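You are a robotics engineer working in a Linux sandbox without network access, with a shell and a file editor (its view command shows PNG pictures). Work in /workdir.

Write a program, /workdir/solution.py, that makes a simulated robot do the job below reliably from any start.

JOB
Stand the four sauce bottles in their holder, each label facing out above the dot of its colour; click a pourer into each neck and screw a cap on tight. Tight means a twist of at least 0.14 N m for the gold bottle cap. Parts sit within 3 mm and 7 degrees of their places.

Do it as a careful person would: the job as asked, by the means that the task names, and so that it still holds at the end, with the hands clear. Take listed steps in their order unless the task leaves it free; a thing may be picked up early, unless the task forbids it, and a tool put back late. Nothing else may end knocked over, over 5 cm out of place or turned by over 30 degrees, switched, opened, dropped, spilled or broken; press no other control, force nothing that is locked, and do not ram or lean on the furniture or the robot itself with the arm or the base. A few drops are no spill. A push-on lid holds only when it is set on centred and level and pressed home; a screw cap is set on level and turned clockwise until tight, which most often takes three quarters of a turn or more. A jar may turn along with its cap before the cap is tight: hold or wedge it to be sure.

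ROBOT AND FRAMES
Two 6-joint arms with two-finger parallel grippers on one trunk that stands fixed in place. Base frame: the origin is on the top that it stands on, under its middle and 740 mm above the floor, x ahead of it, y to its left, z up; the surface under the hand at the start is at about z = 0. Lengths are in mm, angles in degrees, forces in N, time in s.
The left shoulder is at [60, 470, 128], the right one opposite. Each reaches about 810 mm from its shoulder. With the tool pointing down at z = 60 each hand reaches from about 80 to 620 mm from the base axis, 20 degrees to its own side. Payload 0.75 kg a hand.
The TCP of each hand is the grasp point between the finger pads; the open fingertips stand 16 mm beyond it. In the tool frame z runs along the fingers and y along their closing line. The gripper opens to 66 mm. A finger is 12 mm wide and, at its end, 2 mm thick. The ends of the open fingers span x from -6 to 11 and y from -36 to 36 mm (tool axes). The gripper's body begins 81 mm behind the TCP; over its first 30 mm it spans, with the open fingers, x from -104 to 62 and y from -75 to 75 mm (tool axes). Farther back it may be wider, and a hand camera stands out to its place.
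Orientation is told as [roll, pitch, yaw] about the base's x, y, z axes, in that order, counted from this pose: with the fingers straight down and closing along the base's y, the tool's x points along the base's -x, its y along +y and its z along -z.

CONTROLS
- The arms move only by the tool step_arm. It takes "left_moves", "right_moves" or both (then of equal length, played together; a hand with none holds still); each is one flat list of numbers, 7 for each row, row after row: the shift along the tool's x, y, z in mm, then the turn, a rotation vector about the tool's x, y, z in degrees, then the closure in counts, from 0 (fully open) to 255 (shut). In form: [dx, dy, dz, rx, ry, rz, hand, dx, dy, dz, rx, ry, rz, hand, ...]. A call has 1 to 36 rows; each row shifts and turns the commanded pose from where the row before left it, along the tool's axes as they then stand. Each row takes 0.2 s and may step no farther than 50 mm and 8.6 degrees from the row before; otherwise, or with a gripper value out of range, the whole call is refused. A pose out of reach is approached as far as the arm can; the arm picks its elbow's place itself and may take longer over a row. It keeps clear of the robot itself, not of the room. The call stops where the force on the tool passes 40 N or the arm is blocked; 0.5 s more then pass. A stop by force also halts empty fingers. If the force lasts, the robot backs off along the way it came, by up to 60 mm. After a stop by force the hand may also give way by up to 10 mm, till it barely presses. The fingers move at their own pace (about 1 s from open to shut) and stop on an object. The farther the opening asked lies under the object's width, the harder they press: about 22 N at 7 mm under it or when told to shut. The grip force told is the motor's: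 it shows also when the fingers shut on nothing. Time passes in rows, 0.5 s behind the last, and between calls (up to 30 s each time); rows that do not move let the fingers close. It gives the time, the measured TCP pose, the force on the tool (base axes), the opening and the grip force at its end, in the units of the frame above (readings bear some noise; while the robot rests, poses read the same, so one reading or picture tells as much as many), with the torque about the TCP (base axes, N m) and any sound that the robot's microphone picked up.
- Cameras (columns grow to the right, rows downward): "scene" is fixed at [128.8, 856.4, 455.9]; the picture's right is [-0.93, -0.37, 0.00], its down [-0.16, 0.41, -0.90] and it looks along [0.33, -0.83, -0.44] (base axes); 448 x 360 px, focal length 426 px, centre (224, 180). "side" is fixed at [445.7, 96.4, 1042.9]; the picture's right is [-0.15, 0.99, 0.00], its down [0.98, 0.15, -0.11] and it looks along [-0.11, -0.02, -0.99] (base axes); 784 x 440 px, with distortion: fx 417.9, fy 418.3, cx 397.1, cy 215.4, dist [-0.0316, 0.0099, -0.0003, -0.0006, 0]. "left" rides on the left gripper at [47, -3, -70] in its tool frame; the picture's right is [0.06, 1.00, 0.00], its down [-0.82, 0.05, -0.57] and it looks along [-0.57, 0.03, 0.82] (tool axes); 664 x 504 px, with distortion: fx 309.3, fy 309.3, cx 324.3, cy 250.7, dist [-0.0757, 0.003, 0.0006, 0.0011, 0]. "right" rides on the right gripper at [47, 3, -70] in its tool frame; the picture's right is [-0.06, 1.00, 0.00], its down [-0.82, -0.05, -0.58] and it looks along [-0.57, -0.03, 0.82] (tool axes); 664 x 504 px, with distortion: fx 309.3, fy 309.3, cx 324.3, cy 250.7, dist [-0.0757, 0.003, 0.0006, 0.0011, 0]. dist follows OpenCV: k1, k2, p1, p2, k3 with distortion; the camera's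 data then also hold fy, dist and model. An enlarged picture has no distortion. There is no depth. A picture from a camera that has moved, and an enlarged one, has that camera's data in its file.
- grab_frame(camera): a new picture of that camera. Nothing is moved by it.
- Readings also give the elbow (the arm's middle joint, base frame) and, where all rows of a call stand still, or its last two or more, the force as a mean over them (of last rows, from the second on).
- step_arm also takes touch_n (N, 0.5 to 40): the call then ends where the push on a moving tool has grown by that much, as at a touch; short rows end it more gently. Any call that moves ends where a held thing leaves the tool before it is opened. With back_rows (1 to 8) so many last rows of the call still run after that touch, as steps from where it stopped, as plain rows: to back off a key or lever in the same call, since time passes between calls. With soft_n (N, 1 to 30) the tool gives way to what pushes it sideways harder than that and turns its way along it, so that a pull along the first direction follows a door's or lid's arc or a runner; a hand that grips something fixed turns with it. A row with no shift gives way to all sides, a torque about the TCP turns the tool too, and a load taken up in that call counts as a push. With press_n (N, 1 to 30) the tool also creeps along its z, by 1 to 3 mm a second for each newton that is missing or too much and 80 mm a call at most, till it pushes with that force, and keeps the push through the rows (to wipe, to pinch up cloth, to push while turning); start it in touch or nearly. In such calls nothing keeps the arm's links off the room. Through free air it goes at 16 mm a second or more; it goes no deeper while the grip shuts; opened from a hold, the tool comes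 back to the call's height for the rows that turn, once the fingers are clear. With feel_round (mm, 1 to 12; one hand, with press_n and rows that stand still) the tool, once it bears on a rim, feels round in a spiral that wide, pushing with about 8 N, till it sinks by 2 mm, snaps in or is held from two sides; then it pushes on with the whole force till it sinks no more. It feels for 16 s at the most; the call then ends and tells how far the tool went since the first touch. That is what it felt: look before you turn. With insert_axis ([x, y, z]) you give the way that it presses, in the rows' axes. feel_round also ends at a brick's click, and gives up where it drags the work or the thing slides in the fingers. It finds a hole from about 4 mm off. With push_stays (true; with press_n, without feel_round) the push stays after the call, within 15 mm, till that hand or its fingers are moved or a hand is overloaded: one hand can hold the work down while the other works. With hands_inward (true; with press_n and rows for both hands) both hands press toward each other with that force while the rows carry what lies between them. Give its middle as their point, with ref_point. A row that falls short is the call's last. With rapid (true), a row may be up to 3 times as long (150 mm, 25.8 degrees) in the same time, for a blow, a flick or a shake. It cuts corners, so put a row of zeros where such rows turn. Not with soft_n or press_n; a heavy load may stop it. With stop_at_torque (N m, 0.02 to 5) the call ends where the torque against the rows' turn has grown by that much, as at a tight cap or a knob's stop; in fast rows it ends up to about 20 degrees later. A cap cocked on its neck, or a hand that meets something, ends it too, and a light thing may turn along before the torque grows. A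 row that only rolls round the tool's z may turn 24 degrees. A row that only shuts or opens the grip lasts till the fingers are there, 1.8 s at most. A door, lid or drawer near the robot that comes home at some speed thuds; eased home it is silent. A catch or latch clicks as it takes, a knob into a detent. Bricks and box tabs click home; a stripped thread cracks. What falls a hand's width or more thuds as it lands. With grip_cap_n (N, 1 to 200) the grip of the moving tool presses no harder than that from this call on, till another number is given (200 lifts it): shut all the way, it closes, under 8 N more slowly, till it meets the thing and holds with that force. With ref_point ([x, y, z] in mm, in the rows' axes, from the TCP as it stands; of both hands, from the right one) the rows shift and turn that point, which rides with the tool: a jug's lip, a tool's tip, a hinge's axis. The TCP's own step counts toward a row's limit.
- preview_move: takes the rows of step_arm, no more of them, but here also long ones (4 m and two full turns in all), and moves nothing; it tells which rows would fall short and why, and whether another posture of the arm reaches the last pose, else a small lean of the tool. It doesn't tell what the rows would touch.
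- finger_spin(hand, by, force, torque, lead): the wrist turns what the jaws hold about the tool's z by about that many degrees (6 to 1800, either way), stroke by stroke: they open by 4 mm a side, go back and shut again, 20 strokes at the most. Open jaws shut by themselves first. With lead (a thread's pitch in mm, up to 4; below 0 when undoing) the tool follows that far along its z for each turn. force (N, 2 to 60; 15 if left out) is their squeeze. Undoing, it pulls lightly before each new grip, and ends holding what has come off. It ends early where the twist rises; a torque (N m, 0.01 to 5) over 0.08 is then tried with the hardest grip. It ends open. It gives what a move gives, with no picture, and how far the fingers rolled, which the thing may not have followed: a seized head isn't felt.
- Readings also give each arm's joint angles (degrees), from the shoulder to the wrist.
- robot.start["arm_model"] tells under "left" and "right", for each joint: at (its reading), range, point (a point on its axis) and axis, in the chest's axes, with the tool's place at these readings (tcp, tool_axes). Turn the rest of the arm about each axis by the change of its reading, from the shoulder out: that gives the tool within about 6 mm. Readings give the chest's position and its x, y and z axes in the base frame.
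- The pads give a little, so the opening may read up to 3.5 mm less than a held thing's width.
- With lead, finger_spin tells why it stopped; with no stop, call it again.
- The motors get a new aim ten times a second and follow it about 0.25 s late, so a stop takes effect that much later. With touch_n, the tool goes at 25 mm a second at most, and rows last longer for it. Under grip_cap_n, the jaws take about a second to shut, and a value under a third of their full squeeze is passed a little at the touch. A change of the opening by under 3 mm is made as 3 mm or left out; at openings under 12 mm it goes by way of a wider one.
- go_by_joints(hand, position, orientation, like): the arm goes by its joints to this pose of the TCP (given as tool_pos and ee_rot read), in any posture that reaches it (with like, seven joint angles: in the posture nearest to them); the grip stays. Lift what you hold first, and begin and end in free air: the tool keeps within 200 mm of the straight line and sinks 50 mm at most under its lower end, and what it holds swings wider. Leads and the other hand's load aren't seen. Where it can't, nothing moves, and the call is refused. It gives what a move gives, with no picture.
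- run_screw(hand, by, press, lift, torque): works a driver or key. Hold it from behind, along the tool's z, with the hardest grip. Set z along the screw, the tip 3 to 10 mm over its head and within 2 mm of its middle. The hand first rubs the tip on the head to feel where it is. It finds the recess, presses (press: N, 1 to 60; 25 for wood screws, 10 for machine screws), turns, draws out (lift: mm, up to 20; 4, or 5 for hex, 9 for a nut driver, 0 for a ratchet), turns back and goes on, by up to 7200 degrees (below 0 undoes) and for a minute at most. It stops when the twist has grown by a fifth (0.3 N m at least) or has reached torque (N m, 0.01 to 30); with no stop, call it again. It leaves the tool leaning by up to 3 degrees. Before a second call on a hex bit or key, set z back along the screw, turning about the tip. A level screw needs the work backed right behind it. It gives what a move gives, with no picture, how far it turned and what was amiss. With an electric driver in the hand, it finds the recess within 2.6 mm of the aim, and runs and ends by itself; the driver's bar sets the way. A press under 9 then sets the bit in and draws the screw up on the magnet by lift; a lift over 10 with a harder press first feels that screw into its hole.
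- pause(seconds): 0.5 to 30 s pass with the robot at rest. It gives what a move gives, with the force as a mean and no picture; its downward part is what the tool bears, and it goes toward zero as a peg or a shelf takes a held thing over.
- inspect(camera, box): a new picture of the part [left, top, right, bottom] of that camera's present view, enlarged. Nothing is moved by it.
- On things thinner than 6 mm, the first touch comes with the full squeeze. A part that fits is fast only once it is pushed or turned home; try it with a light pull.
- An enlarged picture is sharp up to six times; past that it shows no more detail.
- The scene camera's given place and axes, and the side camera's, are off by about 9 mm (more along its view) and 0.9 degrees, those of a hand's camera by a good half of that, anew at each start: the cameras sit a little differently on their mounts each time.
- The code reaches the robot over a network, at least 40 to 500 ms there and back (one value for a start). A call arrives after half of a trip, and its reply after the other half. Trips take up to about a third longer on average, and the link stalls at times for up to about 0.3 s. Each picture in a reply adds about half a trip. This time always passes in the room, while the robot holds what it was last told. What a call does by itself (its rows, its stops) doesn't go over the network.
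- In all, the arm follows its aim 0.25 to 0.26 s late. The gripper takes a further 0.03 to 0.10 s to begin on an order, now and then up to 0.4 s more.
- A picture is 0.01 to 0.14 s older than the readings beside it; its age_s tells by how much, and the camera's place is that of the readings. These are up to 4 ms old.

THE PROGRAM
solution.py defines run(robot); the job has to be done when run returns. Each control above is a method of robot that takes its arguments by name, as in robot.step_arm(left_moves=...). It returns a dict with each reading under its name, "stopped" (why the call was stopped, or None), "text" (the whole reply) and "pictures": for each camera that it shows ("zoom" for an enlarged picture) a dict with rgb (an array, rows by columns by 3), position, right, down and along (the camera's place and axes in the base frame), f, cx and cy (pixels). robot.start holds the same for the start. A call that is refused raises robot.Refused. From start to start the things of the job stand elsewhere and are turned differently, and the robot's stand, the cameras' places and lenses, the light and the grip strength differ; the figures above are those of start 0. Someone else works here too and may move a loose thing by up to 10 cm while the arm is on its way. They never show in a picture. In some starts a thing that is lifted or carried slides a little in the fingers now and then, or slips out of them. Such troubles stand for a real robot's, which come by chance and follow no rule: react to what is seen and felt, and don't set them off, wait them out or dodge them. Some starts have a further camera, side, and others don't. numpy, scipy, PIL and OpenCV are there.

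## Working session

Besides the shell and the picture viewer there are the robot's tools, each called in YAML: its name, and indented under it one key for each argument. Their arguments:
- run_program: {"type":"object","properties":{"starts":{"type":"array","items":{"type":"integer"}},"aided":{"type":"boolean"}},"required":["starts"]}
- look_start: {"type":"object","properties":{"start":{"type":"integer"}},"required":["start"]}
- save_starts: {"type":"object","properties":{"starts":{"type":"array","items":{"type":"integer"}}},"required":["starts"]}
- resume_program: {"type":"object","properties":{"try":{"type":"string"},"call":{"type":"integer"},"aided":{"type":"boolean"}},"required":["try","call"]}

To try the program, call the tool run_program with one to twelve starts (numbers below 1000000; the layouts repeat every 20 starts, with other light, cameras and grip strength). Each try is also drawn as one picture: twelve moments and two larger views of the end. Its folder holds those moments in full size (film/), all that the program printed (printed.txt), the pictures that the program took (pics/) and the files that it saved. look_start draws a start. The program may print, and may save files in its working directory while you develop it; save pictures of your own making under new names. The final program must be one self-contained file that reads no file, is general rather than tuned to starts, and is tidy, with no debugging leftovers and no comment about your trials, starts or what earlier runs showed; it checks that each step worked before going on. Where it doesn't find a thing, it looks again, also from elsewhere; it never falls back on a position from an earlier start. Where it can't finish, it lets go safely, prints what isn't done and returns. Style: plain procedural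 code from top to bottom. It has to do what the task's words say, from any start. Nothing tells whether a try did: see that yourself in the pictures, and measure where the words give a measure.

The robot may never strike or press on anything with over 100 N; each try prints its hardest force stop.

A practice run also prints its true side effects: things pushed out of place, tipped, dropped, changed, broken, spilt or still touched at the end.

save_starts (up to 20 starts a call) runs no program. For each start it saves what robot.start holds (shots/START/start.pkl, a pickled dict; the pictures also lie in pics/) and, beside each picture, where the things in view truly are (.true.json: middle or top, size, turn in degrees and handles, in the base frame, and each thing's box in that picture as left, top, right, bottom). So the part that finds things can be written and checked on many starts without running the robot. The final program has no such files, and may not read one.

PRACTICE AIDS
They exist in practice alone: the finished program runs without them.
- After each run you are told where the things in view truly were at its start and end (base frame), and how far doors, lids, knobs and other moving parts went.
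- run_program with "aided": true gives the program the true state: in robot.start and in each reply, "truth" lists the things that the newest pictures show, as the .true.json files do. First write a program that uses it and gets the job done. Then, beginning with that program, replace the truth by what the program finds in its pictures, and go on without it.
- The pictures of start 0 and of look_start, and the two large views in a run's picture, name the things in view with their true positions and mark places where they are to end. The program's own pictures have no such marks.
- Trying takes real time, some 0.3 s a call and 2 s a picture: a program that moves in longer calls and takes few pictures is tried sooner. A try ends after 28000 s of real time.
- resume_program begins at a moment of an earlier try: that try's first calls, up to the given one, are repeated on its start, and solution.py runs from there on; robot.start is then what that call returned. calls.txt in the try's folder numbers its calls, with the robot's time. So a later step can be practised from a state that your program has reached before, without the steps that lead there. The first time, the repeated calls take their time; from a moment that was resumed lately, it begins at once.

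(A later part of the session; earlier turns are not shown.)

```bash
mkdir -p /workdir/dev /workdir/view; cd /workdir; cat > dev/common.py <<'EOF'
import pickle, json, glob, numpy as np, cv2
def load(n):
    s=pickle.load(open(f'/workdir/shots/{n}/start.pkl','rb'))
    things=[]
    for f in sorted(glob.glob(f'/workdir/shots/{n}/pics/*.true.json')):
        for t in json.load(open(f))['things']:
            if not any(t['name']==u['name'] and t['centre']==u['centre'] for u in things):
                things.append(t)
    return s,things
def tile(ims,cols):
    h=max(i.shape[0] for i in ims); w=max(i.shape[1] for i in ims)
    rows=(len(ims)+cols-1)//cols
    out=np.zeros((rows*h,cols*w,3),np.uint8)
    for k,i in enumerate(ims):
        out[(k//cols)*h:(k//cols)*h+i.shape[0],(k%cols)*w:(k%cols)*w+i.shape[1]]=i
    return out
def save(name,rgb):
    cv2.imwrite(name,rgb[:,:,::-1])
EOF
python3 -c "
import sys; sys.path.insert(0,'dev')
from common import *
for n in range(20):
    s,th=load(n)
    print('==',n,list(s['pictures']),s['left_tool_pos'],s['left_ee_rot'],s['right_tool_pos'],s['right_ee_rot'],s['chest position'], s['arm_model']['left']['point'][1])
    for t in sorted(th,key=lambda t:t['name']): print('  ',t['name'],t['centre'],t['size'],t['yaw'],t['tilt'],t['foot_top_z'])
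" | head -330
```

```text
== 0 ['scene', 'right', 'left', 'side'] [286.3, 209.2, 287.0] [0.4, 0.1, 0.0] [279.6, -78.3, 271.9] [-0.7, 0.4, 0.1] [-0.1, 0.1, 128.0] [60.0, 470.0, 0.0]
   blueberry sauce bottle [668.0, 256.0, 52.0] [43.0, 43.0, 104.0] -114.0 0 [0.0, 104.0]
   bottling leaflet [650.0, -5.0, 133.0] [420.0, 193.0, 265.0] -93.0 0 [0.0, 265.0]
   chocolate sauce bottle [382.0, 40.0, 52.0] [43.0, 43.0, 104.0] -35.0 0 [0.0, 104.0]
   gold bottle cap [474.0, 54.0, 16.0] [33.0, 33.0, 32.0] 38.0 0 [0.0, 32.0]
   gold bottle cap [381.0, -50.0, 16.0] [33.0, 33.0, 32.0] 118.0 0 [0.0, 32.0]
   gold bottle cap [279.0, -246.0, 16.0] [33.0, 33.0, 32.0] -43.0 0 [0.0, 32.0]
   gold bottle cap [311.0, -62.0, 16.0] [33.0, 33.0, 32.0] -65.0 0 [0.0, 32.0]
   lemon sauce bottle [423.0, -207.0, 52.0] [43.0, 43.0, 104.0] -32.0 0 [0.0, 104.0]
   oak bottle holder [279.0, 167.0, 16.0] [310.0, 74.0, 32.0] 5.0 0 [0.0, 32.0]
   raspberry sauce bottle [415.0, 331.0, 52.0] [43.0, 43.0, 104.0] 150.0 0 [0.0, 104.0]
   white pourer [203.0, 404.0, 12.0] [26.0, 26.0, 23.0] -167.0 0 [0.0, 23.0]
   white pourer [549.0, 384.0, 12.0] [26.0, 26.0, 23.0] 173.0 0 [0.0, 23.0]
   white pourer [486.0, 223.0, 12.0] [26.0, 26.0, 23.0] 14.0 0 [0.0, 23.0]
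   white pourer [332.0, 301.0, 12.0] [26.0, 26.0, 23.0] -139.0 0 [0.0, 23.0]
== 1 ['scene', 'right', 'left', 'side'] [349.7, 59.9, 220.2] [0.7, 0.4, 0.0] [292.0, -201.3, 298.0] [-0.3, 0.3, 0.1] [0.1, -0.1, 127.9] [60.0, 470.0, 0.0]
   blueberry sauce bottle [419.0, 349.0, 52.0] [43.0, 43.0, 104.0] 111.0 0 [0.0, 104.0]
   bottling leaflet [645.0, 122.0, 133.0] [420.0, 193.0, 265.0] -90.0 0 [0.0, 265.0]
   chocolate sauce bottle [202.0, 48.0, 52.0] [43.0, 43.0, 104.0] -87.0 0 [0.0, 104.0]
   gold bottle cap [191.0, -130.0, 16.0] [33.0, 33.0, 32.0] -29.0 0 [0.0, 32.0]
   gold bottle cap [337.0, -133.0, 16.0] [33.0, 33.0, 32.0] 164.0 0 [0.0, 32.0]
   gold bottle cap [430.0, -167.0, 16.0] [33.0, 33.0, 32.0] 126.0 0 [0.0, 32.0]
   gold bottle cap [186.0, -234.0, 16.0] [33.0, 33.0, 32.0] -17.0 0 [0.0, 32.0]
   lemon sauce bottle [390.0, -310.0, 52.0] [43.0, 43.0, 104.0] 21.0 0 [0.0, 104.0]
   oak bottle holder [424.0, 87.0, 16.0] [310.0, 74.0, 32.0] 119.0 0 [0.0, 32.0]
   raspberry sauce bottle [300.0, 453.0, 52.0] [43.0, 43.0, 104.0] 93.0 0 [0.0, 104.0]
   white pourer [285.0, 70.0, 12.0] [26.0, 26.0, 23.0] -4.0 0 [0.0, 23.0]
   white pourer [199.0, 103.0, 12.0] [26.0, 26.0, 23.0] -73.0 0 [0.0, 23.0]
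   white pourer [176.0, 161.0, 12.0] [26.0, 26.0, 23.0] -136.0 0 [0.0, 23.0]
   white pourer [271.0, 391.0, 12.0] [26.0, 26.0, 23.0] -173.0 0 [0.0, 23.0]
== 2 ['scene', 'right', 'left', 'side'] [306.4, 177.1, 278.7] [0.5, 0.5, 0.0] [329.4, -131.6, 221.3] [-0.6, 0.4, 0.1] [0.1, -0.0, 128.1] [60.0, 470.0, 0.0]
   blueberry sauce bottle [463.0, 201.0, 52.0] [43.0, 43.0, 104.0] 132.0 0 [0.0, 104.0]
   bottling leaflet [608.0, -38.0, 133.0] [420.0, 193.0, 265.0] -91.0 0 [0.0, 265.0]
   chocolate sauce bottle [187.0, -353.0, 52.0] [43.0, 43.0, 104.0] -65.0 0 [0.0, 104.0]
   gold bottle cap [289.0, -4.0, 16.0] [33.0, 33.0, 32.0] 139.0 0 [0.0, 32.0]
   gold bottle cap [301.0, -266.0, 16.0] [33.0, 33.0, 32.0] 0.0 0 [0.0, 32.0]
   gold bottle cap [373.0, -32.0, 16.0] [33.0, 33.0, 32.0] 26.0 0 [0.0, 32.0]
   gold bottle cap [164.0, -44.0, 16.0] [33.0, 33.0, 32.0] -152.0 0 [0.0, 32.0]
   lemon sauce bottle [547.0, -321.0, 52.0] [43.0, 43.0, 104.0] 50.0 0 [0.0, 104.0]
   oak bottle holder [171.0, 112.0, 16.0] [310.0, 74.0, 32.0] -1.0 0 [0.0, 32.0]
   raspberry sauce bottle [510.0, 341.0, 52.0] [43.0, 43.0, 104.0] -9.0 0 [0.0, 104.0]
   white pourer [457.0, 5.0, 12.0] [26.0, 26.0, 23.0] -152.0 0 [0.0, 23.0]
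   white pourer [220.0, 237.0, 12.0] [26.0, 26.0, 23.0] -147.0 0 [0.0, 23.0]
   white pourer [322.0, -93.0, 12.0] [26.0, 26.0, 23.0] -121.0 0 [0.0, 23.0]
   white pourer [383.0, 307.0, 12.0] [26.0, 26.0, 23.0] 101.0 0 [0.0, 23.0]
== 3 ['scene', 'right', 'left', 'side'] [396.7, 470.3, 283.8] [-0.1, 0.6, 0.0] [388.7, -407.3, 288.1] [0.0, 0.6, 0.1] [0.0, 0.1, 128.0] [60.0, 470.0, 0.0]
   blueberry sauce bottle [439.0, 297.0, 52.0] [43.0, 43.0, 104.0] 12.0 0 [0.0, 104.0]
   chocolate sauce bottle [409.0, -2.0, 52.0] [43.0, 43.0, 104.0] -138.0 0 [0.0, 104.0]
   gold bottle cap [475.0, -351.0, 16.0] [33.0, 33.0, 32.0] 147.0 0 [0.0, 32.0]
   gold bottle cap [313.0, -276.0, 16.0] [33.0, 33.0, 32.0] -110.0 0 [0.0, 32.0]
   gold bottle cap [391.0, -110.0, 16.0] [33.0, 33.0, 32.0] -74.0 0 [0.0, 32.0]
   gold bottle cap [386.0, -366.0, 16.0] [33.0, 33.0, 32.0] -39.0 0 [0.0, 32.0]
   lemon sauce bottle [411.0, -266.0, 52.0] [43.0, 43.0, 104.0] -98.0 0 [0.0, 104.0]
   oak bottle holder [266.0, -60.0, 16.0] [310.0, 74.0, 32.0] 91.0 0 [0.0, 32.0]
   raspberry sauce bottle [379.0, 154.0, 52.0] [43.0, 43.0, 104.0] 72.0 0 [0.0, 104.0]
   white pourer [287.0, 300.0, 12.0] [26.0, 26.0, 23.0] -70.0 0 [0.0, 23.0]
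   white pourer [157.0, 85.0, 12.0] [26.0, 26.0, 23.0] -51.0 0 [0.0, 23.0]
   white pourer [542.0, 238.0, 12.0] [26.0, 26.0, 23.0] 168.0 0 [0.0, 23.0]
   white pourer [397.0, 68.0, 12.0] [26.0, 26.0, 23.0] -7.0 0 [0.0, 23.0]
== 4 ['scene', 'right', 'left', 'side'] [352.5, 40.6, 219.9] [0.6, 0.4, -0.1] [388.1, -394.5, 286.4] [-0.2, 0.5, 0.1] [0.1, 0.1, 128.0] [60.0, 470.0, 0.0]
   blueberry sauce bottle [101.0, 203.0, 52.0] [43.0, 43.0, 104.0] -154.0 0 [0.0, 104.0]
   bottling leaflet [602.0, 15.0, 133.0] [420.0, 193.0, 265.0] -92.0 0 [0.0, 265.0]
   chocolate sauce bottle [432.0, -107.0, 52.0] [43.0, 43.0, 104.0] -103.0 0 [0.0, 104.0]
   gold bottle cap [206.0, -192.0, 16.0] [33.0, 33.0, 32.0] 16.0 0 [0.0, 32.0]
   gold bottle cap [300.0, -209.0, 16.0] [33.0, 33.0, 32.0] -3.0 0 [0.0, 32.0]
   gold bottle cap [389.0, -230.0, 16.0] [33.0, 33.0, 32.0] 104.0 0 [0.0, 32.0]
   gold bottle cap [91.0, -320.0, 16.0] [33.0, 33.0, 32.0] -74.0 0 [0.0, 32.0]
   lemon sauce bottle [280.0, -362.0, 52.0] [43.0, 43.0, 104.0] -157.0 0 [0.0, 104.0]
   oak bottle holder [261.0, 9.0, 16.0] [310.0, 74.0, 32.0] 128.0 0 [0.0, 32.0]
   raspberry sauce bottle [344.0, 215.0, 52.0] [43.0, 43.0, 104.0] -67.0 0 [0.0, 104.0]
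   white pourer [432.0, 69.0, 12.0] [26.0, 26.0, 23.0] -162.0 0 [0.0, 23.0]
   white pourer [435.0, 283.0, 12.0] [26.0, 26.0, 23.0] -8.0 0 [0.0, 23.0]
   white pourer [241.0, 236.0, 12.0] [26.0, 26.0, 23.0] 75.0 0 [0.0, 23.0]
   white pourer [403.0, 350.0, 12.0] [26.0, 26.0, 23.0] 171.0 0 [0.0, 23.0]
== 5 ['scene', 'right', 'left', 'side'] [314.7, 163.6, 250.7] [0.5, 0.3, 0.0] [335.6, -112.9, 220.1] [-0.6, 0.5, 0.0] [-0.0, -0.1, 128.1] [60.0, 470.0, 0.0]
   blueberry sauce bottle [426.0, 427.0, 52.0] [43.0, 43.0, 104.0] -140.0 0 [0.0, 104.0]
   bottling leaflet [615.0, 118.0, 133.0] [420.0, 193.0, 265.0] -91.0 0 [0.0, 265.0]
   chocolate sauce bottle [342.0, -154.0, 52.0] [43.0, 43.0, 104.0] 172.0 0 [0.0, 104.0]
   gold bottle cap [365.0, -318.0, 16.0] [33.0, 33.0, 32.0] 179.0 0 [0.0, 32.0]
   gold bottle cap [476.0, -173.0, 16.0] [33.0, 33.0, 32.0] -14.0 0 [0.0, 32.0]
   gold bottle cap [264.0, -176.0, 16.0] [33.0, 33.0, 32.0] -48.0 0 [0.0, 32.0]
   gold bottle cap [233.0, -19.0, 16.0] [33.0, 33.0, 32.0] -124.0 0 [0.0, 32.0]
   lemon sauce bottle [417.0, 41.0, 52.0] [43.0, 43.0, 104.0] -27.0 0 [0.0, 104.0]
   oak bottle holder [334.0, 142.0, 16.0] [310.0, 74.0, 32.0] -91.0 0 [0.0, 32.0]
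   raspberry sauce bottle [110.0, 264.0, 52.0] [43.0, 43.0, 104.0] 37.0 0 [0.0, 104.0]
   white pourer [418.0, 167.0, 12.0] [26.0, 26.0, 23.0] -126.0 0 [0.0, 23.0]
   white pourer [243.0, 188.0, 12.0] [26.0, 26.0, 23.0] 129.0 0 [0.0, 23.0]
   white pourer [143.0, 178.0, 12.0] [26.0, 26.0, 23.0] -36.0 0 [0.0, 23.0]
   white pourer [261.0, 320.0, 12.0] [26.0, 26.0, 23.0] -156.0 0 [0.0, 23.0]
== 6 ['scene', 'right', 'left', 'side'] [337.2, 108.5, 221.0] [0.6, 0.5, -0.1] [335.7, -249.9, 223.1] [-0.4, 0.3, 0.1] [0.1, 0.0, 128.1] [60.0, 470.0, 0.0]
   blueberry sauce bottle [391.0, 245.0, 52.0] [43.0, 43.0, 104.0] -150.0 0 [0.0, 104.0]
   bottling leaflet [584.0, 14.0, 133.0] [420.0, 193.0, 265.0] -96.0 0 [0.0, 265.0]
   chocolate sauce bottle [467.0, -282.0, 52.0] [43.0, 43.0, 104.0] -11.0 0 [0.0, 104.0]
   gold bottle cap [233.0, 48.0, 16.0] [33.0, 33.0, 32.0] -17.0 0 [0.0, 32.0]
   gold bottle cap [341.0, -70.0, 16.0] [33.0, 33.0, 32.0] 93.0 0 [0.0, 32.0]
   gold bottle cap [202.0, -50.0, 16.0] [33.0, 33.0, 32.0] 94.0 0 [0.0, 32.0]
   gold bottle cap [410.0, -17.0, 16.0] [33.0, 33.0, 32.0] -41.0 0 [0.0, 32.0]
   lemon sauce bottle [259.0, -308.0, 52.0] [43.0, 43.0, 104.0] -24.0 0 [0.0, 104.0]
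   oak bottle holder [245.0, -190.0, 16.0] [310.0, 74.0, 32.0] 3.0 0 [0.0, 32.0]
   raspberry sauce bottle [306.0, 96.0, 52.0] [43.0, 43.0, 104.0] 28.0 0 [0.0, 104.0]
   white pourer [139.0, 205.0, 12.0] [26.0, 26.0, 23.0] -20.0 0 [0.0, 23.0]
   white pourer [303.0, 406.0, 12.0] [26.0, 26.0, 23.0] -76.0 0 [0.0, 23.0]
   white pourer [175.0, 139.0, 12.0] [26.0, 26.0, 23.0] 3.0 0 [0.0, 23.0]
   white pourer [537.0, 345.0, 12.0] [26.0, 26.0, 23.0] -80.0 0 [0.0, 23.0]
== 7 ['scene', 'right', 'left', 'side'] [395.3, 470.5, 204.2] [0.1, 0.6, -0.1] [306.6, -427.7, 330.6] [-0.2, 0.3, 0.1] [-0.0, -0.1, 128.0] [60.0, 470.0, 0.0]
   blueberry sauce bottle [203.0, 243.0, 52.0] [43.0, 43.0, 104.0] -91.0 0 [0.0, 104.0]
   chocolate sauce bottle [449.0, -455.0, 52.0] [43.0, 43.0, 104.0] 137.0 0 [0.0, 104.0]
   gold bottle cap [156.0, -296.0, 16.0] [33.0, 33.0, 32.0] 106.0 0 [0.0, 32.0]
   gold bottle cap [282.0, 41.0, 16.0] [33.0, 33.0, 32.0] -107.0 0 [0.0, 32.0]
   gold bottle cap [381.0, -243.0, 16.0] [33.0, 33.0, 32.0] 129.0 0 [0.0, 32.0]
   gold bottle cap [318.0, -315.0, 16.0] [33.0, 33.0, 32.0] -90.0 0 [0.0, 32.0]
   lemon sauce bottle [459.0, -342.0, 52.0] [43.0, 43.0, 104.0] 41.0 0 [0.0, 104.0]
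   oak bottle holder [285.0, -143.0, 16.0] [310.0, 74.0, 32.0] -179.0 0 [0.0, 32.0]
   raspberry sauce bottle [367.0, 231.0, 52.0] [43.0, 43.0, 104.0] -78.0 0 [0.0, 104.0]
   white pourer [366.0, 87.0, 12.0] [26.0, 26.0, 23.0] -5.0 0 [0.0, 23.0]
   white pourer [312.0, 155.0, 12.0] [26.0, 26.0, 23.0] 170.0 0 [0.0, 23.0]
   white pourer [462.0, 291.0, 12.0] [26.0, 26.0, 23.0] -99.0 0 [0.0, 23.0]
   white pourer [435.0, -12.0, 12.0] [26.0, 26.0, 23.0] 18.0 0 [0.0, 23.0]
== 8 ['scene', 'right', 'left', 'side'] [351.9, 43.1, 220.2] [0.7, 0.4, -0.1] [400.3, -319.4, 242.3] [-0.4, 0.6, 0.1] [-0.1, 0.3, 127.9] [60.0, 470.0, 0.0]
   blueberry sauce bottle [350.0, 128.0, 52.0] [43.0, 43.0, 104.0] 47.0 0 [0.0, 104.0]
   bottling leaflet [604.0, -120.0, 133.0] [420.0, 193.0, 265.0] -92.0 0 [0.0, 265.0]
   chocolate sauce bottle [413.0, -309.0, 52.0] [43.0, 43.0, 104.0] -3.0 0 [0.0, 104.0]
   gold bottle cap [266.0, -74.0, 16.0] [33.0, 33.0, 32.0] 15.0 0 [0.0, 32.0]
   gold bottle cap [214.0, -224.0, 16.0] [33.0, 33.0, 32.0] 16.0 0 [0.0, 32.0]
   gold bottle cap [485.0, -452.0, 16.0] [33.0, 33.0, 32.0] -80.0 0 [0.0, 32.0]
   gold bottle cap [268.0, -267.0, 16.0] [33.0, 33.0, 32.0] 3.0 0 [0.0, 32.0]
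   lemon sauce bottle [185.0, -105.0, 52.0] [43.0, 43.0, 104.0] 172.0 0 [0.0, 104.0]
   oak bottle holder [375.0, -82.0, 16.0] [310.0, 74.0, 32.0] 90.0 0 [0.0, 32.0]
   raspberry sauce bottle [148.0, 73.0, 52.0] [43.0, 43.0, 104.0] 56.0 0 [0.0, 104.0]
   white pourer [127.0, 247.0, 12.0] [26.0, 26.0, 23.0] -169.0 0 [0.0, 23.0]
   white pourer [488.0, 246.0, 12.0] [26.0, 26.0, 23.0] 84.0 0 [0.0, 23.0]
   white pourer [458.0, -81.0, 12.0] [26.0, 26.0, 23.0] -165.0 0 [0.0, 23.0]
   white pourer [203.0, 212.0, 12.0] [26.0, 26.0, 23.0] 52.0 0 [0.0, 23.0]
== 9 ['scene', 'right', 'left', 'side'] [314.9, 163.2, 248.4] [0.5, 0.5, -0.1] [330.1, -128.3, 220.9] [-0.6, 0.5, 0.0] [-0.0, 0.0, 128.1] [60.0, 470.0, 0.0]
   blueberry sauce bottle [578.0, 361.0, 52.0] [43.0, 43.0, 104.0] 180.0 0 [0.0, 104.0]
   bottling leaflet [652.0, 69.0, 133.0] [420.0, 193.0, 265.0] -91.0 0 [0.0, 265.0]
   chocolate sauce bottle [464.0, -81.0, 52.0] [43.0, 43.0, 104.0] -111.0 0 [0.0, 104.0]
   gold bottle cap [448.0, -278.0, 16.0] [33.0, 33.0, 32.0] -41.0 0 [0.0, 32.0]
   gold bottle cap [497.0, -150.0, 16.0] [33.0, 33.0, 32.0] 88.0 0 [0.0, 32.0]
   gold bottle cap [321.0, -271.0, 16.0] [33.0, 33.0, 32.0] -73.0 0 [0.0, 32.0]
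   gold bottle cap [355.0, -122.0, 16.0] [33.0, 33.0, 32.0] 46.0 0 [0.0, 32.0]
   lemon sauce bottle [327.0, -41.0, 52.0] [43.0, 43.0, 104.0] -138.0 0 [0.0, 104.0]
   oak bottle holder [363.0, 92.0, 16.0] [310.0, 74.0, 32.0] -178.0 0 [0.0, 32.0]
   raspberry sauce bottle [307.0, 229.0, 52.0] [43.0, 43.0, 104.0] -2.0 0 [0.0, 104.0]
   white pourer [439.0, 320.0, 12.0] [26.0, 26.0, 23.0] 42.0 0 [0.0, 23.0]
   white pourer [247.0, 365.0, 12.0] [26.0, 26.0, 23.0] 27.0 0 [0.0, 23.0]
   white pourer [459.0, 188.0, 12.0] [26.0, 26.0, 23.0] -54.0 0 [0.0, 23.0]
   white pourer [473.0, 384.0, 12.0] [26.0, 26.0, 23.0] -5.0 0 [0.0, 23.0]
== 10 ['scene', 'right', 'left', 'side'] [320.7, 152.2, 247.6] [0.6, 0.5, 0.0] [341.5, -93.8, 220.4] [-0.7, 0.5, 0.2] [-0.1, 0.2, 127.9] [60.0, 470.0, 0.0]
   blueberry sauce bottle [269.0, 434.0, 52.0] [43.0, 43.0, 104.0] -41.0 0 [0.0, 104.0]
   bottling leaflet [666.0, 7.0, 133.0] [420.0, 193.0, 265.0] -90.0 0 [0.0, 265.0]
   chocolate sauce bottle [407.0, -104.0, 52.0] [43.0, 43.0, 104.0] 89.0 0 [0.0, 104.0]
   gold bottle cap [523.0, -3.0, 16.0] [33.0, 33.0, 32.0] -49.0 0 [0.0, 32.0]
   gold bottle cap [350.0, -331.0, 16.0] [33.0, 33.0, 32.0] 103.0 0 [0.0, 32.0]
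   gold bottle cap [485.0, 69.0, 16.0] [33.0, 33.0, 32.0] 38.0 0 [0.0, 32.0]
   gold bottle cap [314.0, -256.0, 16.0] [33.0, 33.0, 32.0] -110.0 0 [0.0, 32.0]
   lemon sauce bottle [161.0, 80.0, 52.0] [43.0, 43.0, 104.0] 2.0 0 [0.0, 104.0]
   oak bottle holder [251.0, 210.0, 16.0] [310.0, 74.0, 32.0] 166.0 0 [0.0, 32.0]
   raspberry sauce bottle [509.0, 151.0, 52.0] [43.0, 43.0, 104.0] 31.0 0 [0.0, 104.0]
   white pourer [486.0, 303.0, 12.0] [26.0, 26.0, 23.0] -139.0 0 [0.0, 23.0]
   white pourer [286.0, -90.0, 12.0] [26.0, 26.0, 23.0] 166.0 0 [0.0, 23.0]
   white pourer [474.0, 356.0, 12.0] [26.0, 26.0, 23.0] -5.0 0 [0.0, 23.0]
   white pourer [336.0, 416.0, 12.0] [26.0, 26.0, 23.0] -91.0 0 [0.0, 23.0]
== 11 ['scene', 'right', 'left', 'side'] [353.4, 31.6, 219.6] [0.8, 0.5, 0.0] [315.6, -273.9, 283.6] [-0.2, 0.5, 0.1] [-0.0, 0.0, 127.9] [60.0, 470.0, 0.0]
   blueberry sauce bottle [402.0, 247.0, 52.0] [43.0, 43.0, 104.0] 32.0 0 [0.0, 104.0]
   bottling leaflet [594.0, -49.0, 133.0] [420.0, 193.0, 265.0] -86.0 0 [0.0, 265.0]
   chocolate sauce bottle [335.0, -446.0, 52.0] [43.0, 43.0, 104.0] 150.0 0 [0.0, 104.0]
   gold bottle cap [144.0, -248.0, 16.0] [33.0, 33.0, 32.0] -26.0 0 [0.0, 32.0]
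   gold bottle cap [267.0, -299.0, 16.0] [33.0, 33.0, 32.0] 154.0 0 [0.0, 32.0]
   gold bottle cap [326.0, -168.0, 16.0] [33.0, 33.0, 32.0] 171.0 0 [0.0, 32.0]
   gold bottle cap [248.0, -235.0, 16.0] [33.0, 33.0, 32.0] 23.0 0 [0.0, 32.0]
   lemon sauce bottle [440.0, -225.0, 52.0] [43.0, 43.0, 104.0] -129.0 0 [0.0, 104.0]
   oak bottle holder [294.0, -69.0, 16.0] [310.0, 74.0, 32.0] 170.0 0 [0.0, 32.0]
   raspberry sauce bottle [388.0, 160.0, 52.0] [43.0, 43.0, 104.0] 156.0 0 [0.0, 104.0]
   white pourer [450.0, 183.0, 12.0] [26.0, 26.0, 23.0] -87.0 0 [0.0, 23.0]
   white pourer [612.0, 249.0, 12.0] [26.0, 26.0, 23.0] 4.0 0 [0.0, 23.0]
   white pourer [162.0, 340.0, 12.0] [26.0, 26.0, 23.0] 73.0 0 [0.0, 23.0]
   white pourer [284.0, 159.0, 12.0] [26.0, 26.0, 23.0] 148.0 0 [0.0, 23.0]
== 12 ['scene', 'right', 'left', 'side'] [290.8, -3.8, 222.5] [0.3, 0.1, 0.0] [323.8, -265.5, 265.0] [-0.4, 0.3, 0.0] [-0.1, 0.1, 128.0] [60.0, 470.0, 0.0]
   blueberry sauce bottle [352.0, 352.0, 52.0] [43.0, 43.0, 104.0] -122.0 0 [0.0, 104.0]
   bottling leaflet [593.0, -105.0, 133.0] [420.0, 193.0, 265.0] -92.0 0 [0.0, 265.0]
   chocolate sauce bottle [265.0, -244.0, 52.0] [43.0, 43.0, 104.0] -6.0 0 [0.0, 104.0]
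   gold bottle cap [110.0, -61.0, 16.0] [33.0, 33.0, 32.0] 46.0 0 [0.0, 32.0]
   gold bottle cap [261.0, -151.0, 16.0] [33.0, 33.0, 32.0] 31.0 0 [0.0, 32.0]
   gold bottle cap [336.0, -303.0, 16.0] [33.0, 33.0, 32.0] -150.0 0 [0.0, 32.0]
   gold bottle cap [177.0, -147.0, 16.0] [33.0, 33.0, 32.0] 11.0 0 [0.0, 32.0]
   lemon sauce bottle [313.0, -415.0, 52.0] [43.0, 43.0, 104.0] 126.0 0 [0.0, 104.0]
   oak bottle holder [387.0, -9.0, 16.0] [310.0, 74.0, 32.0] 96.0 0 [0.0, 32.0]
   raspberry sauce bottle [219.0, 188.0, 52.0] [43.0, 43.0, 104.0] -63.0 0 [0.0, 104.0]
   white pourer [270.0, -28.0, 12.0] [26.0, 26.0, 23.0] -160.0 0 [0.0, 23.0]
   white pourer [216.0, 114.0, 12.0] [26.0, 26.0, 23.0] 178.0 0 [0.0, 23.0]
   white pourer [523.0, 231.0, 12.0] [26.0, 26.0, 23.0] -127.0 0 [0.0, 23.0]
   white pourer [366.0, 202.0, 12.0] [26.0, 26.0, 23.0] 30.0 0 [0.0, 23.0]
== 13 ['scene', 'right', 'left', 'side'] [342.6, 92.4, 256.7] [0.6, 0.4, 0.0] [353.7, -223.3, 221.9] [-0.4, 0.5, 0.1] [-0.0, -0.2, 128.0] [60.0, 470.0, 0.0]
   blueberry sauce bottle [337.0, 219.0, 52.0] [43.0, 43.0, 104.0] 26.0 0 [0.0, 104.0]
   bottling leaflet [618.0, 153.0, 133.0] [420.0, 193.0, 265.0] -90.0 0 [0.0, 265.0]
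   chocolate sauce bottle [542.0, -233.0, 52.0] [43.0, 43.0, 104.0] 23.0 0 [0.0, 104.0]
   gold bottle cap [455.0, -295.0, 16.0] [33.0, 33.0, 32.0] 48.0 0 [0.0, 32.0]
   gold bottle cap [305.0, -213.0, 16.0] [33.0, 33.0, 32.0] -49.0 0 [0.0, 32.0]
   gold bottle cap [389.0, -275.0, 16.0] [33.0, 33.0, 32.0] 130.0 0 [0.0, 32.0]
   gold bottle cap [493.0, -161.0, 16.0] [33.0, 33.0, 32.0] 11.0 0 [0.0, 32.0]
   lemon sauce bottle [302.0, -131.0, 52.0] [43.0, 43.0, 104.0] -92.0 0 [0.0, 104.0]
   oak bottle holder [273.0, 7.0, 16.0] [310.0, 74.0, 32.0] 19.0 0 [0.0, 32.0]
   raspberry sauce bottle [425.0, 401.0, 52.0] [43.0, 43.0, 104.0] 46.0 0 [0.0, 104.0]
   white pourer [471.0, 204.0, 12.0] [26.0, 26.0, 23.0] -178.0 0 [0.0, 23.0]
   white pourer [359.0, 339.0, 12.0] [26.0, 26.0, 23.0] 67.0 0 [0.0, 23.0]
   white pourer [186.0, 404.0, 12.0] [26.0, 26.0, 23.0] -9.0 0 [0.0, 23.0]
   white pourer [496.0, 480.0, 12.0] [26.0, 26.0, 23.0] 79.0 0 [0.0, 23.0]
== 14 ['scene', 'right', 'left', 'side'] [328.7, 259.9, 290.7] [0.4, 0.3, 0.0] [347.8, -67.7, 245.3] [-0.7, 0.4, 0.1] [-0.0, 0.2, 127.9] [60.0, 470.0, 0.0]
   blueberry sauce bottle [483.0, 417.0, 52.0] [43.0, 43.0, 104.0] 152.0 0 [0.0, 104.0]
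   bottling leaflet [555.0, 66.0, 133.0] [420.0, 193.0, 265.0] -89.0 0 [0.0, 265.0]
   chocolate sauce bottle [298.0, 35.0, 52.0] [43.0, 43.0, 104.0] 6.0 0 [0.0, 104.0]
   gold bottle cap [206.0, -69.0, 16.0] [33.0, 33.0, 32.0] -66.0 0 [0.0, 32.0]
   gold bottle cap [178.0, -269.0, 16.0] [33.0, 33.0, 32.0] 8.0 0 [0.0, 32.0]
   gold bottle cap [381.0, -134.0, 16.0] [33.0, 33.0, 32.0] 125.0 0 [0.0, 32.0]
   gold bottle cap [316.0, -333.0, 16.0] [33.0, 33.0, 32.0] 0.0 0 [0.0, 32.0]
   lemon sauce bottle [365.0, -39.0, 52.0] [43.0, 43.0, 104.0] -35.0 0 [0.0, 104.0]
   oak bottle holder [230.0, 187.0, 16.0] [310.0, 74.0, 32.0] 3.0 0 [0.0, 32.0]
   raspberry sauce bottle [150.0, 320.0, 52.0] [43.0, 43.0, 104.0] -72.0 0 [0.0, 104.0]
   white pourer [311.0, 398.0, 12.0] [26.0, 26.0, 23.0] 176.0 0 [0.0, 23.0]
   white pourer [410.0, 418.0, 12.0] [26.0, 26.0, 23.0] 81.0 0 [0.0, 23.0]
   white pourer [236.0, 315.0, 12.0] [26.0, 26.0, 23.0] -72.0 0 [0.0, 23.0]
   white pourer [362.0, 399.0, 12.0] [26.0, 26.0, 23.0] 81.0 0 [0.0, 23.0]
== 15 ['scene', 'right', 'left', 'side'] [326.7, 137.4, 221.9] [0.5, 0.4, 0.0] [371.1, -193.6, 222.1] [-0.4, 0.4, 0.0] [0.0, 0.1, 127.9] [60.0, 470.0, 0.0]
   blueberry sauce bottle [282.0, 170.0, 52.0] [43.0, 43.0, 104.0] 42.0 0 [0.0, 104.0]
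   bottling leaflet [645.0, 12.0, 133.0] [420.0, 193.0, 265.0] -91.0 0 [0.0, 265.0]
   chocolate sauce bottle [181.0, -164.0, 52.0] [43.0, 43.0, 104.0] 91.0 0 [0.0, 104.0]
   gold bottle cap [507.0, -4.0, 16.0] [33.0, 33.0, 32.0] 97.0 0 [0.0, 32.0]
   gold bottle cap [517.0, -314.0, 16.0] [33.0, 33.0, 32.0] 10.0 0 [0.0, 32.0]
   gold bottle cap [280.0, -323.0, 16.0] [33.0, 33.0, 32.0] -119.0 0 [0.0, 32.0]
   gold bottle cap [335.0, -188.0, 16.0] [33.0, 33.0, 32.0] 166.0 0 [0.0, 32.0]
   lemon sauce bottle [220.0, 0.0, 52.0] [43.0, 43.0, 104.0] 51.0 0 [0.0, 104.0]
   oak bottle holder [427.0, -33.0, 16.0] [310.0, 74.0, 32.0] -87.0 0 [0.0, 32.0]
   raspberry sauce bottle [353.0, 313.0, 52.0] [43.0, 43.0, 104.0] -74.0 0 [0.0, 104.0]
   white pourer [590.0, 399.0, 12.0] [26.0, 26.0, 23.0] -83.0 0 [0.0, 23.0]
   white pourer [455.0, 275.0, 12.0] [26.0, 26.0, 23.0] 167.0 0 [0.0, 23.0]
   white pourer [296.0, 63.0, 12.0] [26.0, 26.0, 23.0] 115.0 0 [0.0, 23.0]
   white pourer [540.0, 278.0, 12.0] [26.0, 26.0, 23.0] 90.0 0 [0.0, 23.0]
== 16 ['scene', 'right', 'left', 'side'] [289.8, 14.7, 220.7] [0.7, 0.3, -0.1] [288.1, -303.7, 339.3] [-0.4, 0.4, 0.1] [-0.2, 0.1, 128.2] [60.0, 470.0, 0.0]
   blueberry sauce bottle [97.0, 257.0, 52.0] [43.0, 43.0, 104.0] 26.0 0 [0.0, 104.0]
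   bottling leaflet [537.0, -7.0, 133.0] [420.0, 193.0, 265.0] -88.0 0 [0.0, 265.0]
   chocolate sauce bottle [441.0, -401.0, 52.0] [43.0, 43.0, 104.0] -54.0 0 [0.0, 104.0]
   gold bottle cap [316.0, -295.0, 16.0] [33.0, 33.0, 32.0] -141.0 0 [0.0, 32.0]
   gold bottle cap [211.0, -207.0, 16.0] [33.0, 33.0, 32.0] 93.0 0 [0.0, 32.0]
   gold bottle cap [353.0, -382.0, 16.0] [33.0, 33.0, 32.0] 31.0 0 [0.0, 32.0]
   gold bottle cap [126.0, -171.0, 16.0] [33.0, 33.0, 32.0] -134.0 0 [0.0, 32.0]
   lemon sauce bottle [168.0, -303.0, 52.0] [43.0, 43.0, 104.0] 66.0 0 [0.0, 104.0]
   oak bottle holder [222.0, -17.0, 16.0] [310.0, 74.0, 32.0] -4.0 0 [0.0, 32.0]
   raspberry sauce bottle [259.0, 97.0, 52.0] [43.0, 43.0, 104.0] -77.0 0 [0.0, 104.0]
   white pourer [228.0, 170.0, 12.0] [26.0, 26.0, 23.0] -41.0 0 [0.0, 23.0]
   white pourer [375.0, 255.0, 12.0] [26.0, 26.0, 23.0] 107.0 0 [0.0, 23.0]
   white pourer [300.0, 250.0, 12.0] [26.0, 26.0, 23.0] 162.0 0 [0.0, 23.0]
   white pourer [132.0, 126.0, 12.0] [26.0, 26.0, 23.0] -75.0 0 [0.0, 23.0]
== 17 ['scene', 'right', 'left', 'side'] [337.6, 107.1, 220.8] [0.7, 0.5, 0.0] [380.5, -229.4, 221.6] [-0.6, 0.6, 0.1] [-0.1, 0.0, 127.8] [60.0, 470.0, 0.0]
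   blueberry sauce bottle [525.0, 420.0, 52.0] [43.0, 43.0, 104.0] 109.0 0 [0.0, 104.0]
   bottling leaflet [658.0, 118.0, 133.0] [420.0, 193.0, 265.0] -91.0 0 [0.0, 265.0]
   chocolate sauce bottle [576.0, -173.0, 52.0] [43.0, 43.0, 104.0] -112.0 0 [0.0, 104.0]
   gold bottle cap [481.0, -132.0, 16.0] [33.0, 33.0, 32.0] -155.0 0 [0.0, 32.0]
   gold bottle cap [523.0, -263.0, 16.0] [33.0, 33.0, 32.0] -70.0 0 [0.0, 32.0]
   gold bottle cap [469.0, -206.0, 16.0] [33.0, 33.0, 32.0] -98.0 0 [0.0, 32.0]
   gold bottle cap [161.0, -70.0, 16.0] [33.0, 33.0, 32.0] -161.0 0 [0.0, 32.0]
   lemon sauce bottle [383.0, -149.0, 52.0] [43.0, 43.0, 104.0] -20.0 0 [0.0, 104.0]
   oak bottle holder [389.0, 32.0, 16.0] [310.0, 74.0, 32.0] 146.0 0 [0.0, 32.0]
   raspberry sauce bottle [438.0, 367.0, 52.0] [43.0, 43.0, 104.0] -59.0 0 [0.0, 104.0]
   white pourer [212.0, 368.0, 12.0] [26.0, 26.0, 23.0] -2.0 0 [0.0, 23.0]
   white pourer [250.0, 187.0, 12.0] [26.0, 26.0, 23.0] 69.0 0 [0.0, 23.0]
   white pourer [438.0, 188.0, 12.0] [26.0, 26.0, 23.0] 11.0 0 [0.0, 23.0]
   white pourer [266.0, 314.0, 12.0] [26.0, 26.0, 23.0] -148.0 0 [0.0, 23.0]
== 18 ['scene', 'right', 'left', 'side'] [367.8, 199.4, 222.0] [0.4, 0.4, -0.1] [348.7, -63.4, 219.6] [-0.7, 0.5, 0.1] [-0.1, -0.1, 128.0] [60.0, 470.0, 0.0]
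   blueberry sauce bottle [470.0, 338.0, 52.0] [43.0, 43.0, 104.0] 28.0 0 [0.0, 104.0]
   bottling leaflet [656.0, 21.0, 133.0] [420.0, 193.0, 265.0] -90.0 0 [0.0, 265.0]
   chocolate sauce bottle [353.0, -279.0, 52.0] [43.0, 43.0, 104.0] -123.0 0 [0.0, 104.0]
   gold bottle cap [411.0, -35.0, 16.0] [33.0, 33.0, 32.0] -55.0 0 [0.0, 32.0]
   gold bottle cap [406.0, -122.0, 16.0] [33.0, 33.0, 32.0] 146.0 0 [0.0, 32.0]
   gold bottle cap [468.0, 63.0, 16.0] [33.0, 33.0, 32.0] 38.0 0 [0.0, 32.0]
   gold bottle cap [173.0, 19.0, 16.0] [33.0, 33.0, 32.0] -35.0 0 [0.0, 32.0]
   lemon sauce bottle [481.0, -273.0, 52.0] [43.0, 43.0, 104.0] -114.0 0 [0.0, 104.0]
   oak bottle holder [361.0, 199.0, 16.0] [310.0, 74.0, 32.0] -84.0 0 [0.0, 32.0]
   raspberry sauce bottle [480.0, 151.0, 52.0] [43.0, 43.0, 104.0] -83.0 0 [0.0, 104.0]
   white pourer [259.0, 166.0, 12.0] [26.0, 26.0, 23.0] -166.0 0 [0.0, 23.0]
   white pourer [85.0, 181.0, 12.0] [26.0, 26.0, 23.0] -41.0 0 [0.0, 23.0]
   white pourer [273.0, 393.0, 12.0] [26.0, 26.0, 23.0] 122.0 0 [0.0, 23.0]
   white pourer [448.0, 252.0, 12.0] [26.0, 26.0, 23.0] 46.0 0 [0.0, 23.0]
== 19 ['scene', 'right', 'left', 'side'] [327.9, 260.7, 263.9] [0.3, 0.3, 0.0] [289.2, -19.1, 219.6] [-0.8, 0.4, 0.1] [0.0, -0.1, 128.0] [60.0, 470.0, 0.0]
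   blueberry sauce bottle [352.0, 420.0, 52.0] [43.0, 43.0, 104.0] -108.0 0 [0.0, 104.0]
   bottling leaflet [640.0, 138.0, 133.0] [420.0, 193.0, 265.0] -94.0 0 [0.0, 265.0]
   chocolate sauce bottle [313.0, -83.0, 52.0] [43.0, 43.0, 104.0] 72.0 0 [0.0, 104.0]
   gold bottle cap [228.0, -24.0, 16.0] [33.0, 33.0, 32.0] 44.0 0 [0.0, 32.0]
   gold bottle cap [334.0, -204.0, 16.0] [33.0, 33.0, 32.0] -49.0 0 [0.0, 32.0]
   gold bottle cap [537.0, -136.0, 16.0] [33.0, 33.0, 32.0] 77.0 0 [0.0, 32.0]
   gold bottle cap [467.0, -125.0, 16.0] [33.0, 33.0, 32.0] 44.0 0 [0.0, 32.0]
   lemon sauce bottle [478.0, 108.0, 52.0] [43.0, 43.0, 104.0] 95.0 0 [0.0, 104.0]
   oak bottle holder [375.0, 169.0, 16.0] [310.0, 74.0, 32.0] 92.0 0 [0.0, 32.0]
   raspberry sauce bottle [484.0, 469.0, 52.0] [43.0, 43.0, 104.0] -94.0 0 [0.0, 104.0]
   white pourer [215.0, 300.0, 12.0] [26.0, 26.0, 23.0] -158.0 0 [0.0, 23.0]
   white pourer [234.0, 424.0, 12.0] [26.0, 26.0, 23.0] -36.0 0 [0.0, 23.0]
   white pourer [262.0, 136.0, 12.0] [26.0, 26.0, 23.0] -63.0 0 [0.0, 23.0]
   white pourer [264.0, 529.0, 12.0] [26.0, 26.0, 23.0] 102.0 0 [0.0, 23.0]
```

```bash
cd /workdir; python3 -c "
import sys; sys.path.insert(0,'dev')
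from common import *
S=[load(n)[0] for n in range(20)]
for c in ['side','scene','left','right']:
    ims=[]
    for n,s in enumerate(S):
        im=s['pictures'][c]['rgb'].copy()
        cv2.putText(im,str(n),(5,25),0,0.9,(255,255,0),2)
        ims.append(im)
    if c=='side':
        save('view/side_a.png',tile(ims[:6],2));save('view/side_b.png',tile(ims[6:12],2));save('view/side_c.png',tile(ims[12:],2))
    elif c=='scene': save('view/scene.png',tile(ims,4))
    else: save(f'view/{c}.png',tile(ims[:9],3))
for s in S:
    print([ (c,p['position'].tolist(),p['along'].round(2).tolist(),p['f'],p['rgb'].shape, p.get('dist',np.zeros(1)).tolist()[0]) for c,p in s['pictures'].items() if c in('scene','side')], s['pictures']['left']['f'], s['pictures']['left']['rgb'].shape,s['pictures']['left']['dist'],s['pictures']['left']['cx'])
"
```

```text
[('scene', [128.8, 856.4, 455.9], [0.33, -0.83, -0.44], 425.5, (360, 448, 3), 0.0), ('side', [445.7, 96.4, 1042.9], [-0.11, -0.02, -0.99], 417.9, (440, 784, 3), -0.0316)] 309.3 (504, 664, 3) [-0.0757  0.003   0.0006  0.0011  0.    ] 324.3
[('scene', [-535.3, 905.9, 665.8], [0.62, -0.67, -0.41], 494.5, (360, 448, 3), 0.0), ('side', [184.8, 224.9, 1415.9], [0.06, -0.15, -0.99], 519.7, (440, 784, 3), -0.0316)] 309.3 (504, 664, 3) [-0.0757  0.003   0.0006  0.0011  0.    ] 324.3
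[('scene', [-379.7, 607.2, 459.4], [0.73, -0.57, -0.37], 482.3, (360, 448, 3), 0.0), ('side', [-26.9, -244.9, 1034.1], [0.31, 0.22, -0.92], 539.3, (440, 784, 3), -0.0316)] 309.3 (504, 664, 3) [-0.0757  0.003   0.0006  0.0011  0.    ] 324.3
[('scene', [-163.0, 1233.1, 464.9], [0.33, -0.91, -0.25], 494.5, (360, 448, 3), 0.0), ('side', [-5.5, 71.1, 1103.5], [0.26, 0.0, -0.97], 452.7, (440, 784, 3), -0.0316)] 309.3 (504, 664, 3) [-0.0757  0.003   0.0006  0.0011  0.    ] 324.3
[('scene', [463.7, -836.5, 400.5], [-0.32, 0.9, -0.31], 452.7, (360, 448, 3), 0.0), ('side', [-184.6, -93.5, 1344.1], [0.34, 0.02, -0.94], 576.7, (440, 784, 3), -0.0316)] 309.3 (504, 664, 3) [-0.0757  0.003   0.0006  0.0011  0.    ] 324.3
[('scene', [139.9, 869.7, 520.1], [0.15, -0.87, -0.48], 483.9, (360, 448, 3), 0.0), ('side', [-23.2, 35.8, 1024.9], [0.3, -0.01, -0.95], 576.0, (440, 784, 3), -0.0316)] 309.3 (504, 664, 3) [-0.0757  0.003   0.0006  0.0011  0.    ] 324.3
[('scene', [-497.3, -796.4, 662.7], [0.62, 0.66, -0.43], 494.5, (360, 448, 3), 0.0), ('side', [64.9, 180.3, 1039.4], [0.13, -0.13, -0.98], 384.7, (440, 784, 3), -0.0316)] 309.3 (504, 664, 3) [-0.0757  0.003   0.0006  0.0011  0.    ] 324.3
[('scene', [-632.6, 902.0, 650.4], [0.67, -0.66, -0.35], 491.3, (360, 448, 3), 0.0), ('side', [-87.7, -193.2, 1102.6], [0.3, 0.08, -0.95], 466.8, (440, 784, 3), -0.0316)] 309.3 (504, 664, 3) [-0.0757  0.003   0.0006  0.0011  0.    ] 324.3
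[('scene', [-263.8, 625.2, 486.9], [0.58, -0.7, -0.42], 417.4, (360, 448, 3), 0.0), ('side', [-152.5, -121.3, 1035.5], [0.42, 0.04, -0.91], 523.8, (440, 784, 3), -0.0316)] 309.3 (504, 664, 3) [-0.0757  0.003   0.0006  0.0011  0.    ] 324.3
[('scene', [126.0, -793.9, 401.7], [0.31, 0.89, -0.32], 494.5, (360, 448, 3), 0.0), ('side', [632.7, 91.5, 1007.9], [-0.32, -0.06, -0.95], 483.4, (440, 784, 3), -0.0316)] 309.3 (504, 664, 3) [-0.0757  0.003   0.0006  0.0011  0.    ] 324.3
[('scene', [133.5, 884.8, 507.4], [0.11, -0.88, -0.47], 443.9, (360, 448, 3), 0.0), ('side', [275.4, -25.9, 1428.9], [0.0, 0.05, -1.0], 551.0, (440, 784, 3), -0.0316)] 309.3 (504, 664, 3) [-0.0757  0.003   0.0006  0.0011  0.    ] 324.3
[('scene', [572.8, 812.0, 325.0], [-0.31, -0.92, -0.24], 434.7, (360, 448, 3), 0.0), ('side', [32.0, 63.1, 1088.3], [0.26, -0.1, -0.96], 573.7, (440, 784, 3), -0.0316)] 309.3 (504, 664, 3) [-0.0757  0.003   0.0006  0.0011  0.    ] 324.3
[('scene', [-545.3, -947.8, 558.6], [0.64, 0.71, -0.3], 494.5, (360, 448, 3), 0.0), ('side', [-110.7, -75.0, 1019.5], [0.3, -0.01, -0.95], 477.3, (440, 784, 3), -0.0316)] 309.3 (504, 664, 3) [-0.0757  0.003   0.0006  0.0011  0.    ] 324.3
[('scene', [102.8, 931.6, 483.7], [0.24, -0.86, -0.44], 477.0, (360, 448, 3), 0.0), ('side', [451.0, 129.1, 1088.7], [-0.1, -0.09, -0.99], 417.8, (440, 784, 3), -0.0316)] 309.3 (504, 664, 3) [-0.0757  0.003   0.0006  0.0011  0.    ] 324.3
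[('scene', [439.0, -818.4, 319.7], [-0.19, 0.95, -0.24], 483.8, (360, 448, 3), 0.0), ('side', [-31.2, 60.1, 1048.7], [0.27, 0.03, -0.96], 546.0, (440, 784, 3), -0.0316)] 309.3 (504, 664, 3) [-0.0757  0.003   0.0006  0.0011  0.    ] 324.3
[('scene', [266.3, -891.3, 364.4], [0.04, 0.96, -0.29], 475.4, (360, 448, 3), 0.0), ('side', [110.0, 293.3, 1077.5], [0.26, -0.26, -0.93], 576.7, (440, 784, 3), -0.0316)] 309.3 (504, 664, 3) [-0.0757  0.003   0.0006  0.0011  0.    ] 324.3
[('scene', [553.1, 711.0, 442.6], [-0.4, -0.83, -0.39], 455.8, (360, 448, 3), 0.0), ('side', [-15.8, -75.5, 1062.2], [0.2, 0.04, -0.98], 493.4, (440, 784, 3), -0.0316)] 309.3 (504, 664, 3) [-0.0757  0.003   0.0006  0.0011  0.    ] 324.3
[('scene', [572.8, 929.6, 345.4], [-0.31, -0.92, -0.25], 494.5, (360, 448, 3), 0.0), ('side', [1.4, 146.0, 1039.2], [0.29, -0.04, -0.95], 536.5, (440, 784, 3), -0.0316)] 309.3 (504, 664, 3) [-0.0757  0.003   0.0006  0.0011  0.    ] 324.3
[('scene', [427.3, -1118.9, 615.6], [-0.07, 0.92, -0.38], 494.5, (360, 448, 3), 0.0), ('side', [-81.0, -5.5, 1061.1], [0.3, 0.0, -0.95], 398.2, (440, 784, 3), -0.0316)] 309.3 (504, 664, 3) [-0.0757  0.003   0.0006  0.0011  0.    ] 324.3
[('scene', [62.3, 1308.2, 612.2], [0.17, -0.89, -0.42], 494.5, (360, 448, 3), 0.0), ('side', [51.0, 70.8, 1050.0], [0.19, 0.12, -0.97], 465.1, (440, 784, 3), -0.0316)] 309.3 (504, 664, 3) [-0.0757  0.003   0.0006  0.0011  0.    ] 324.3
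```

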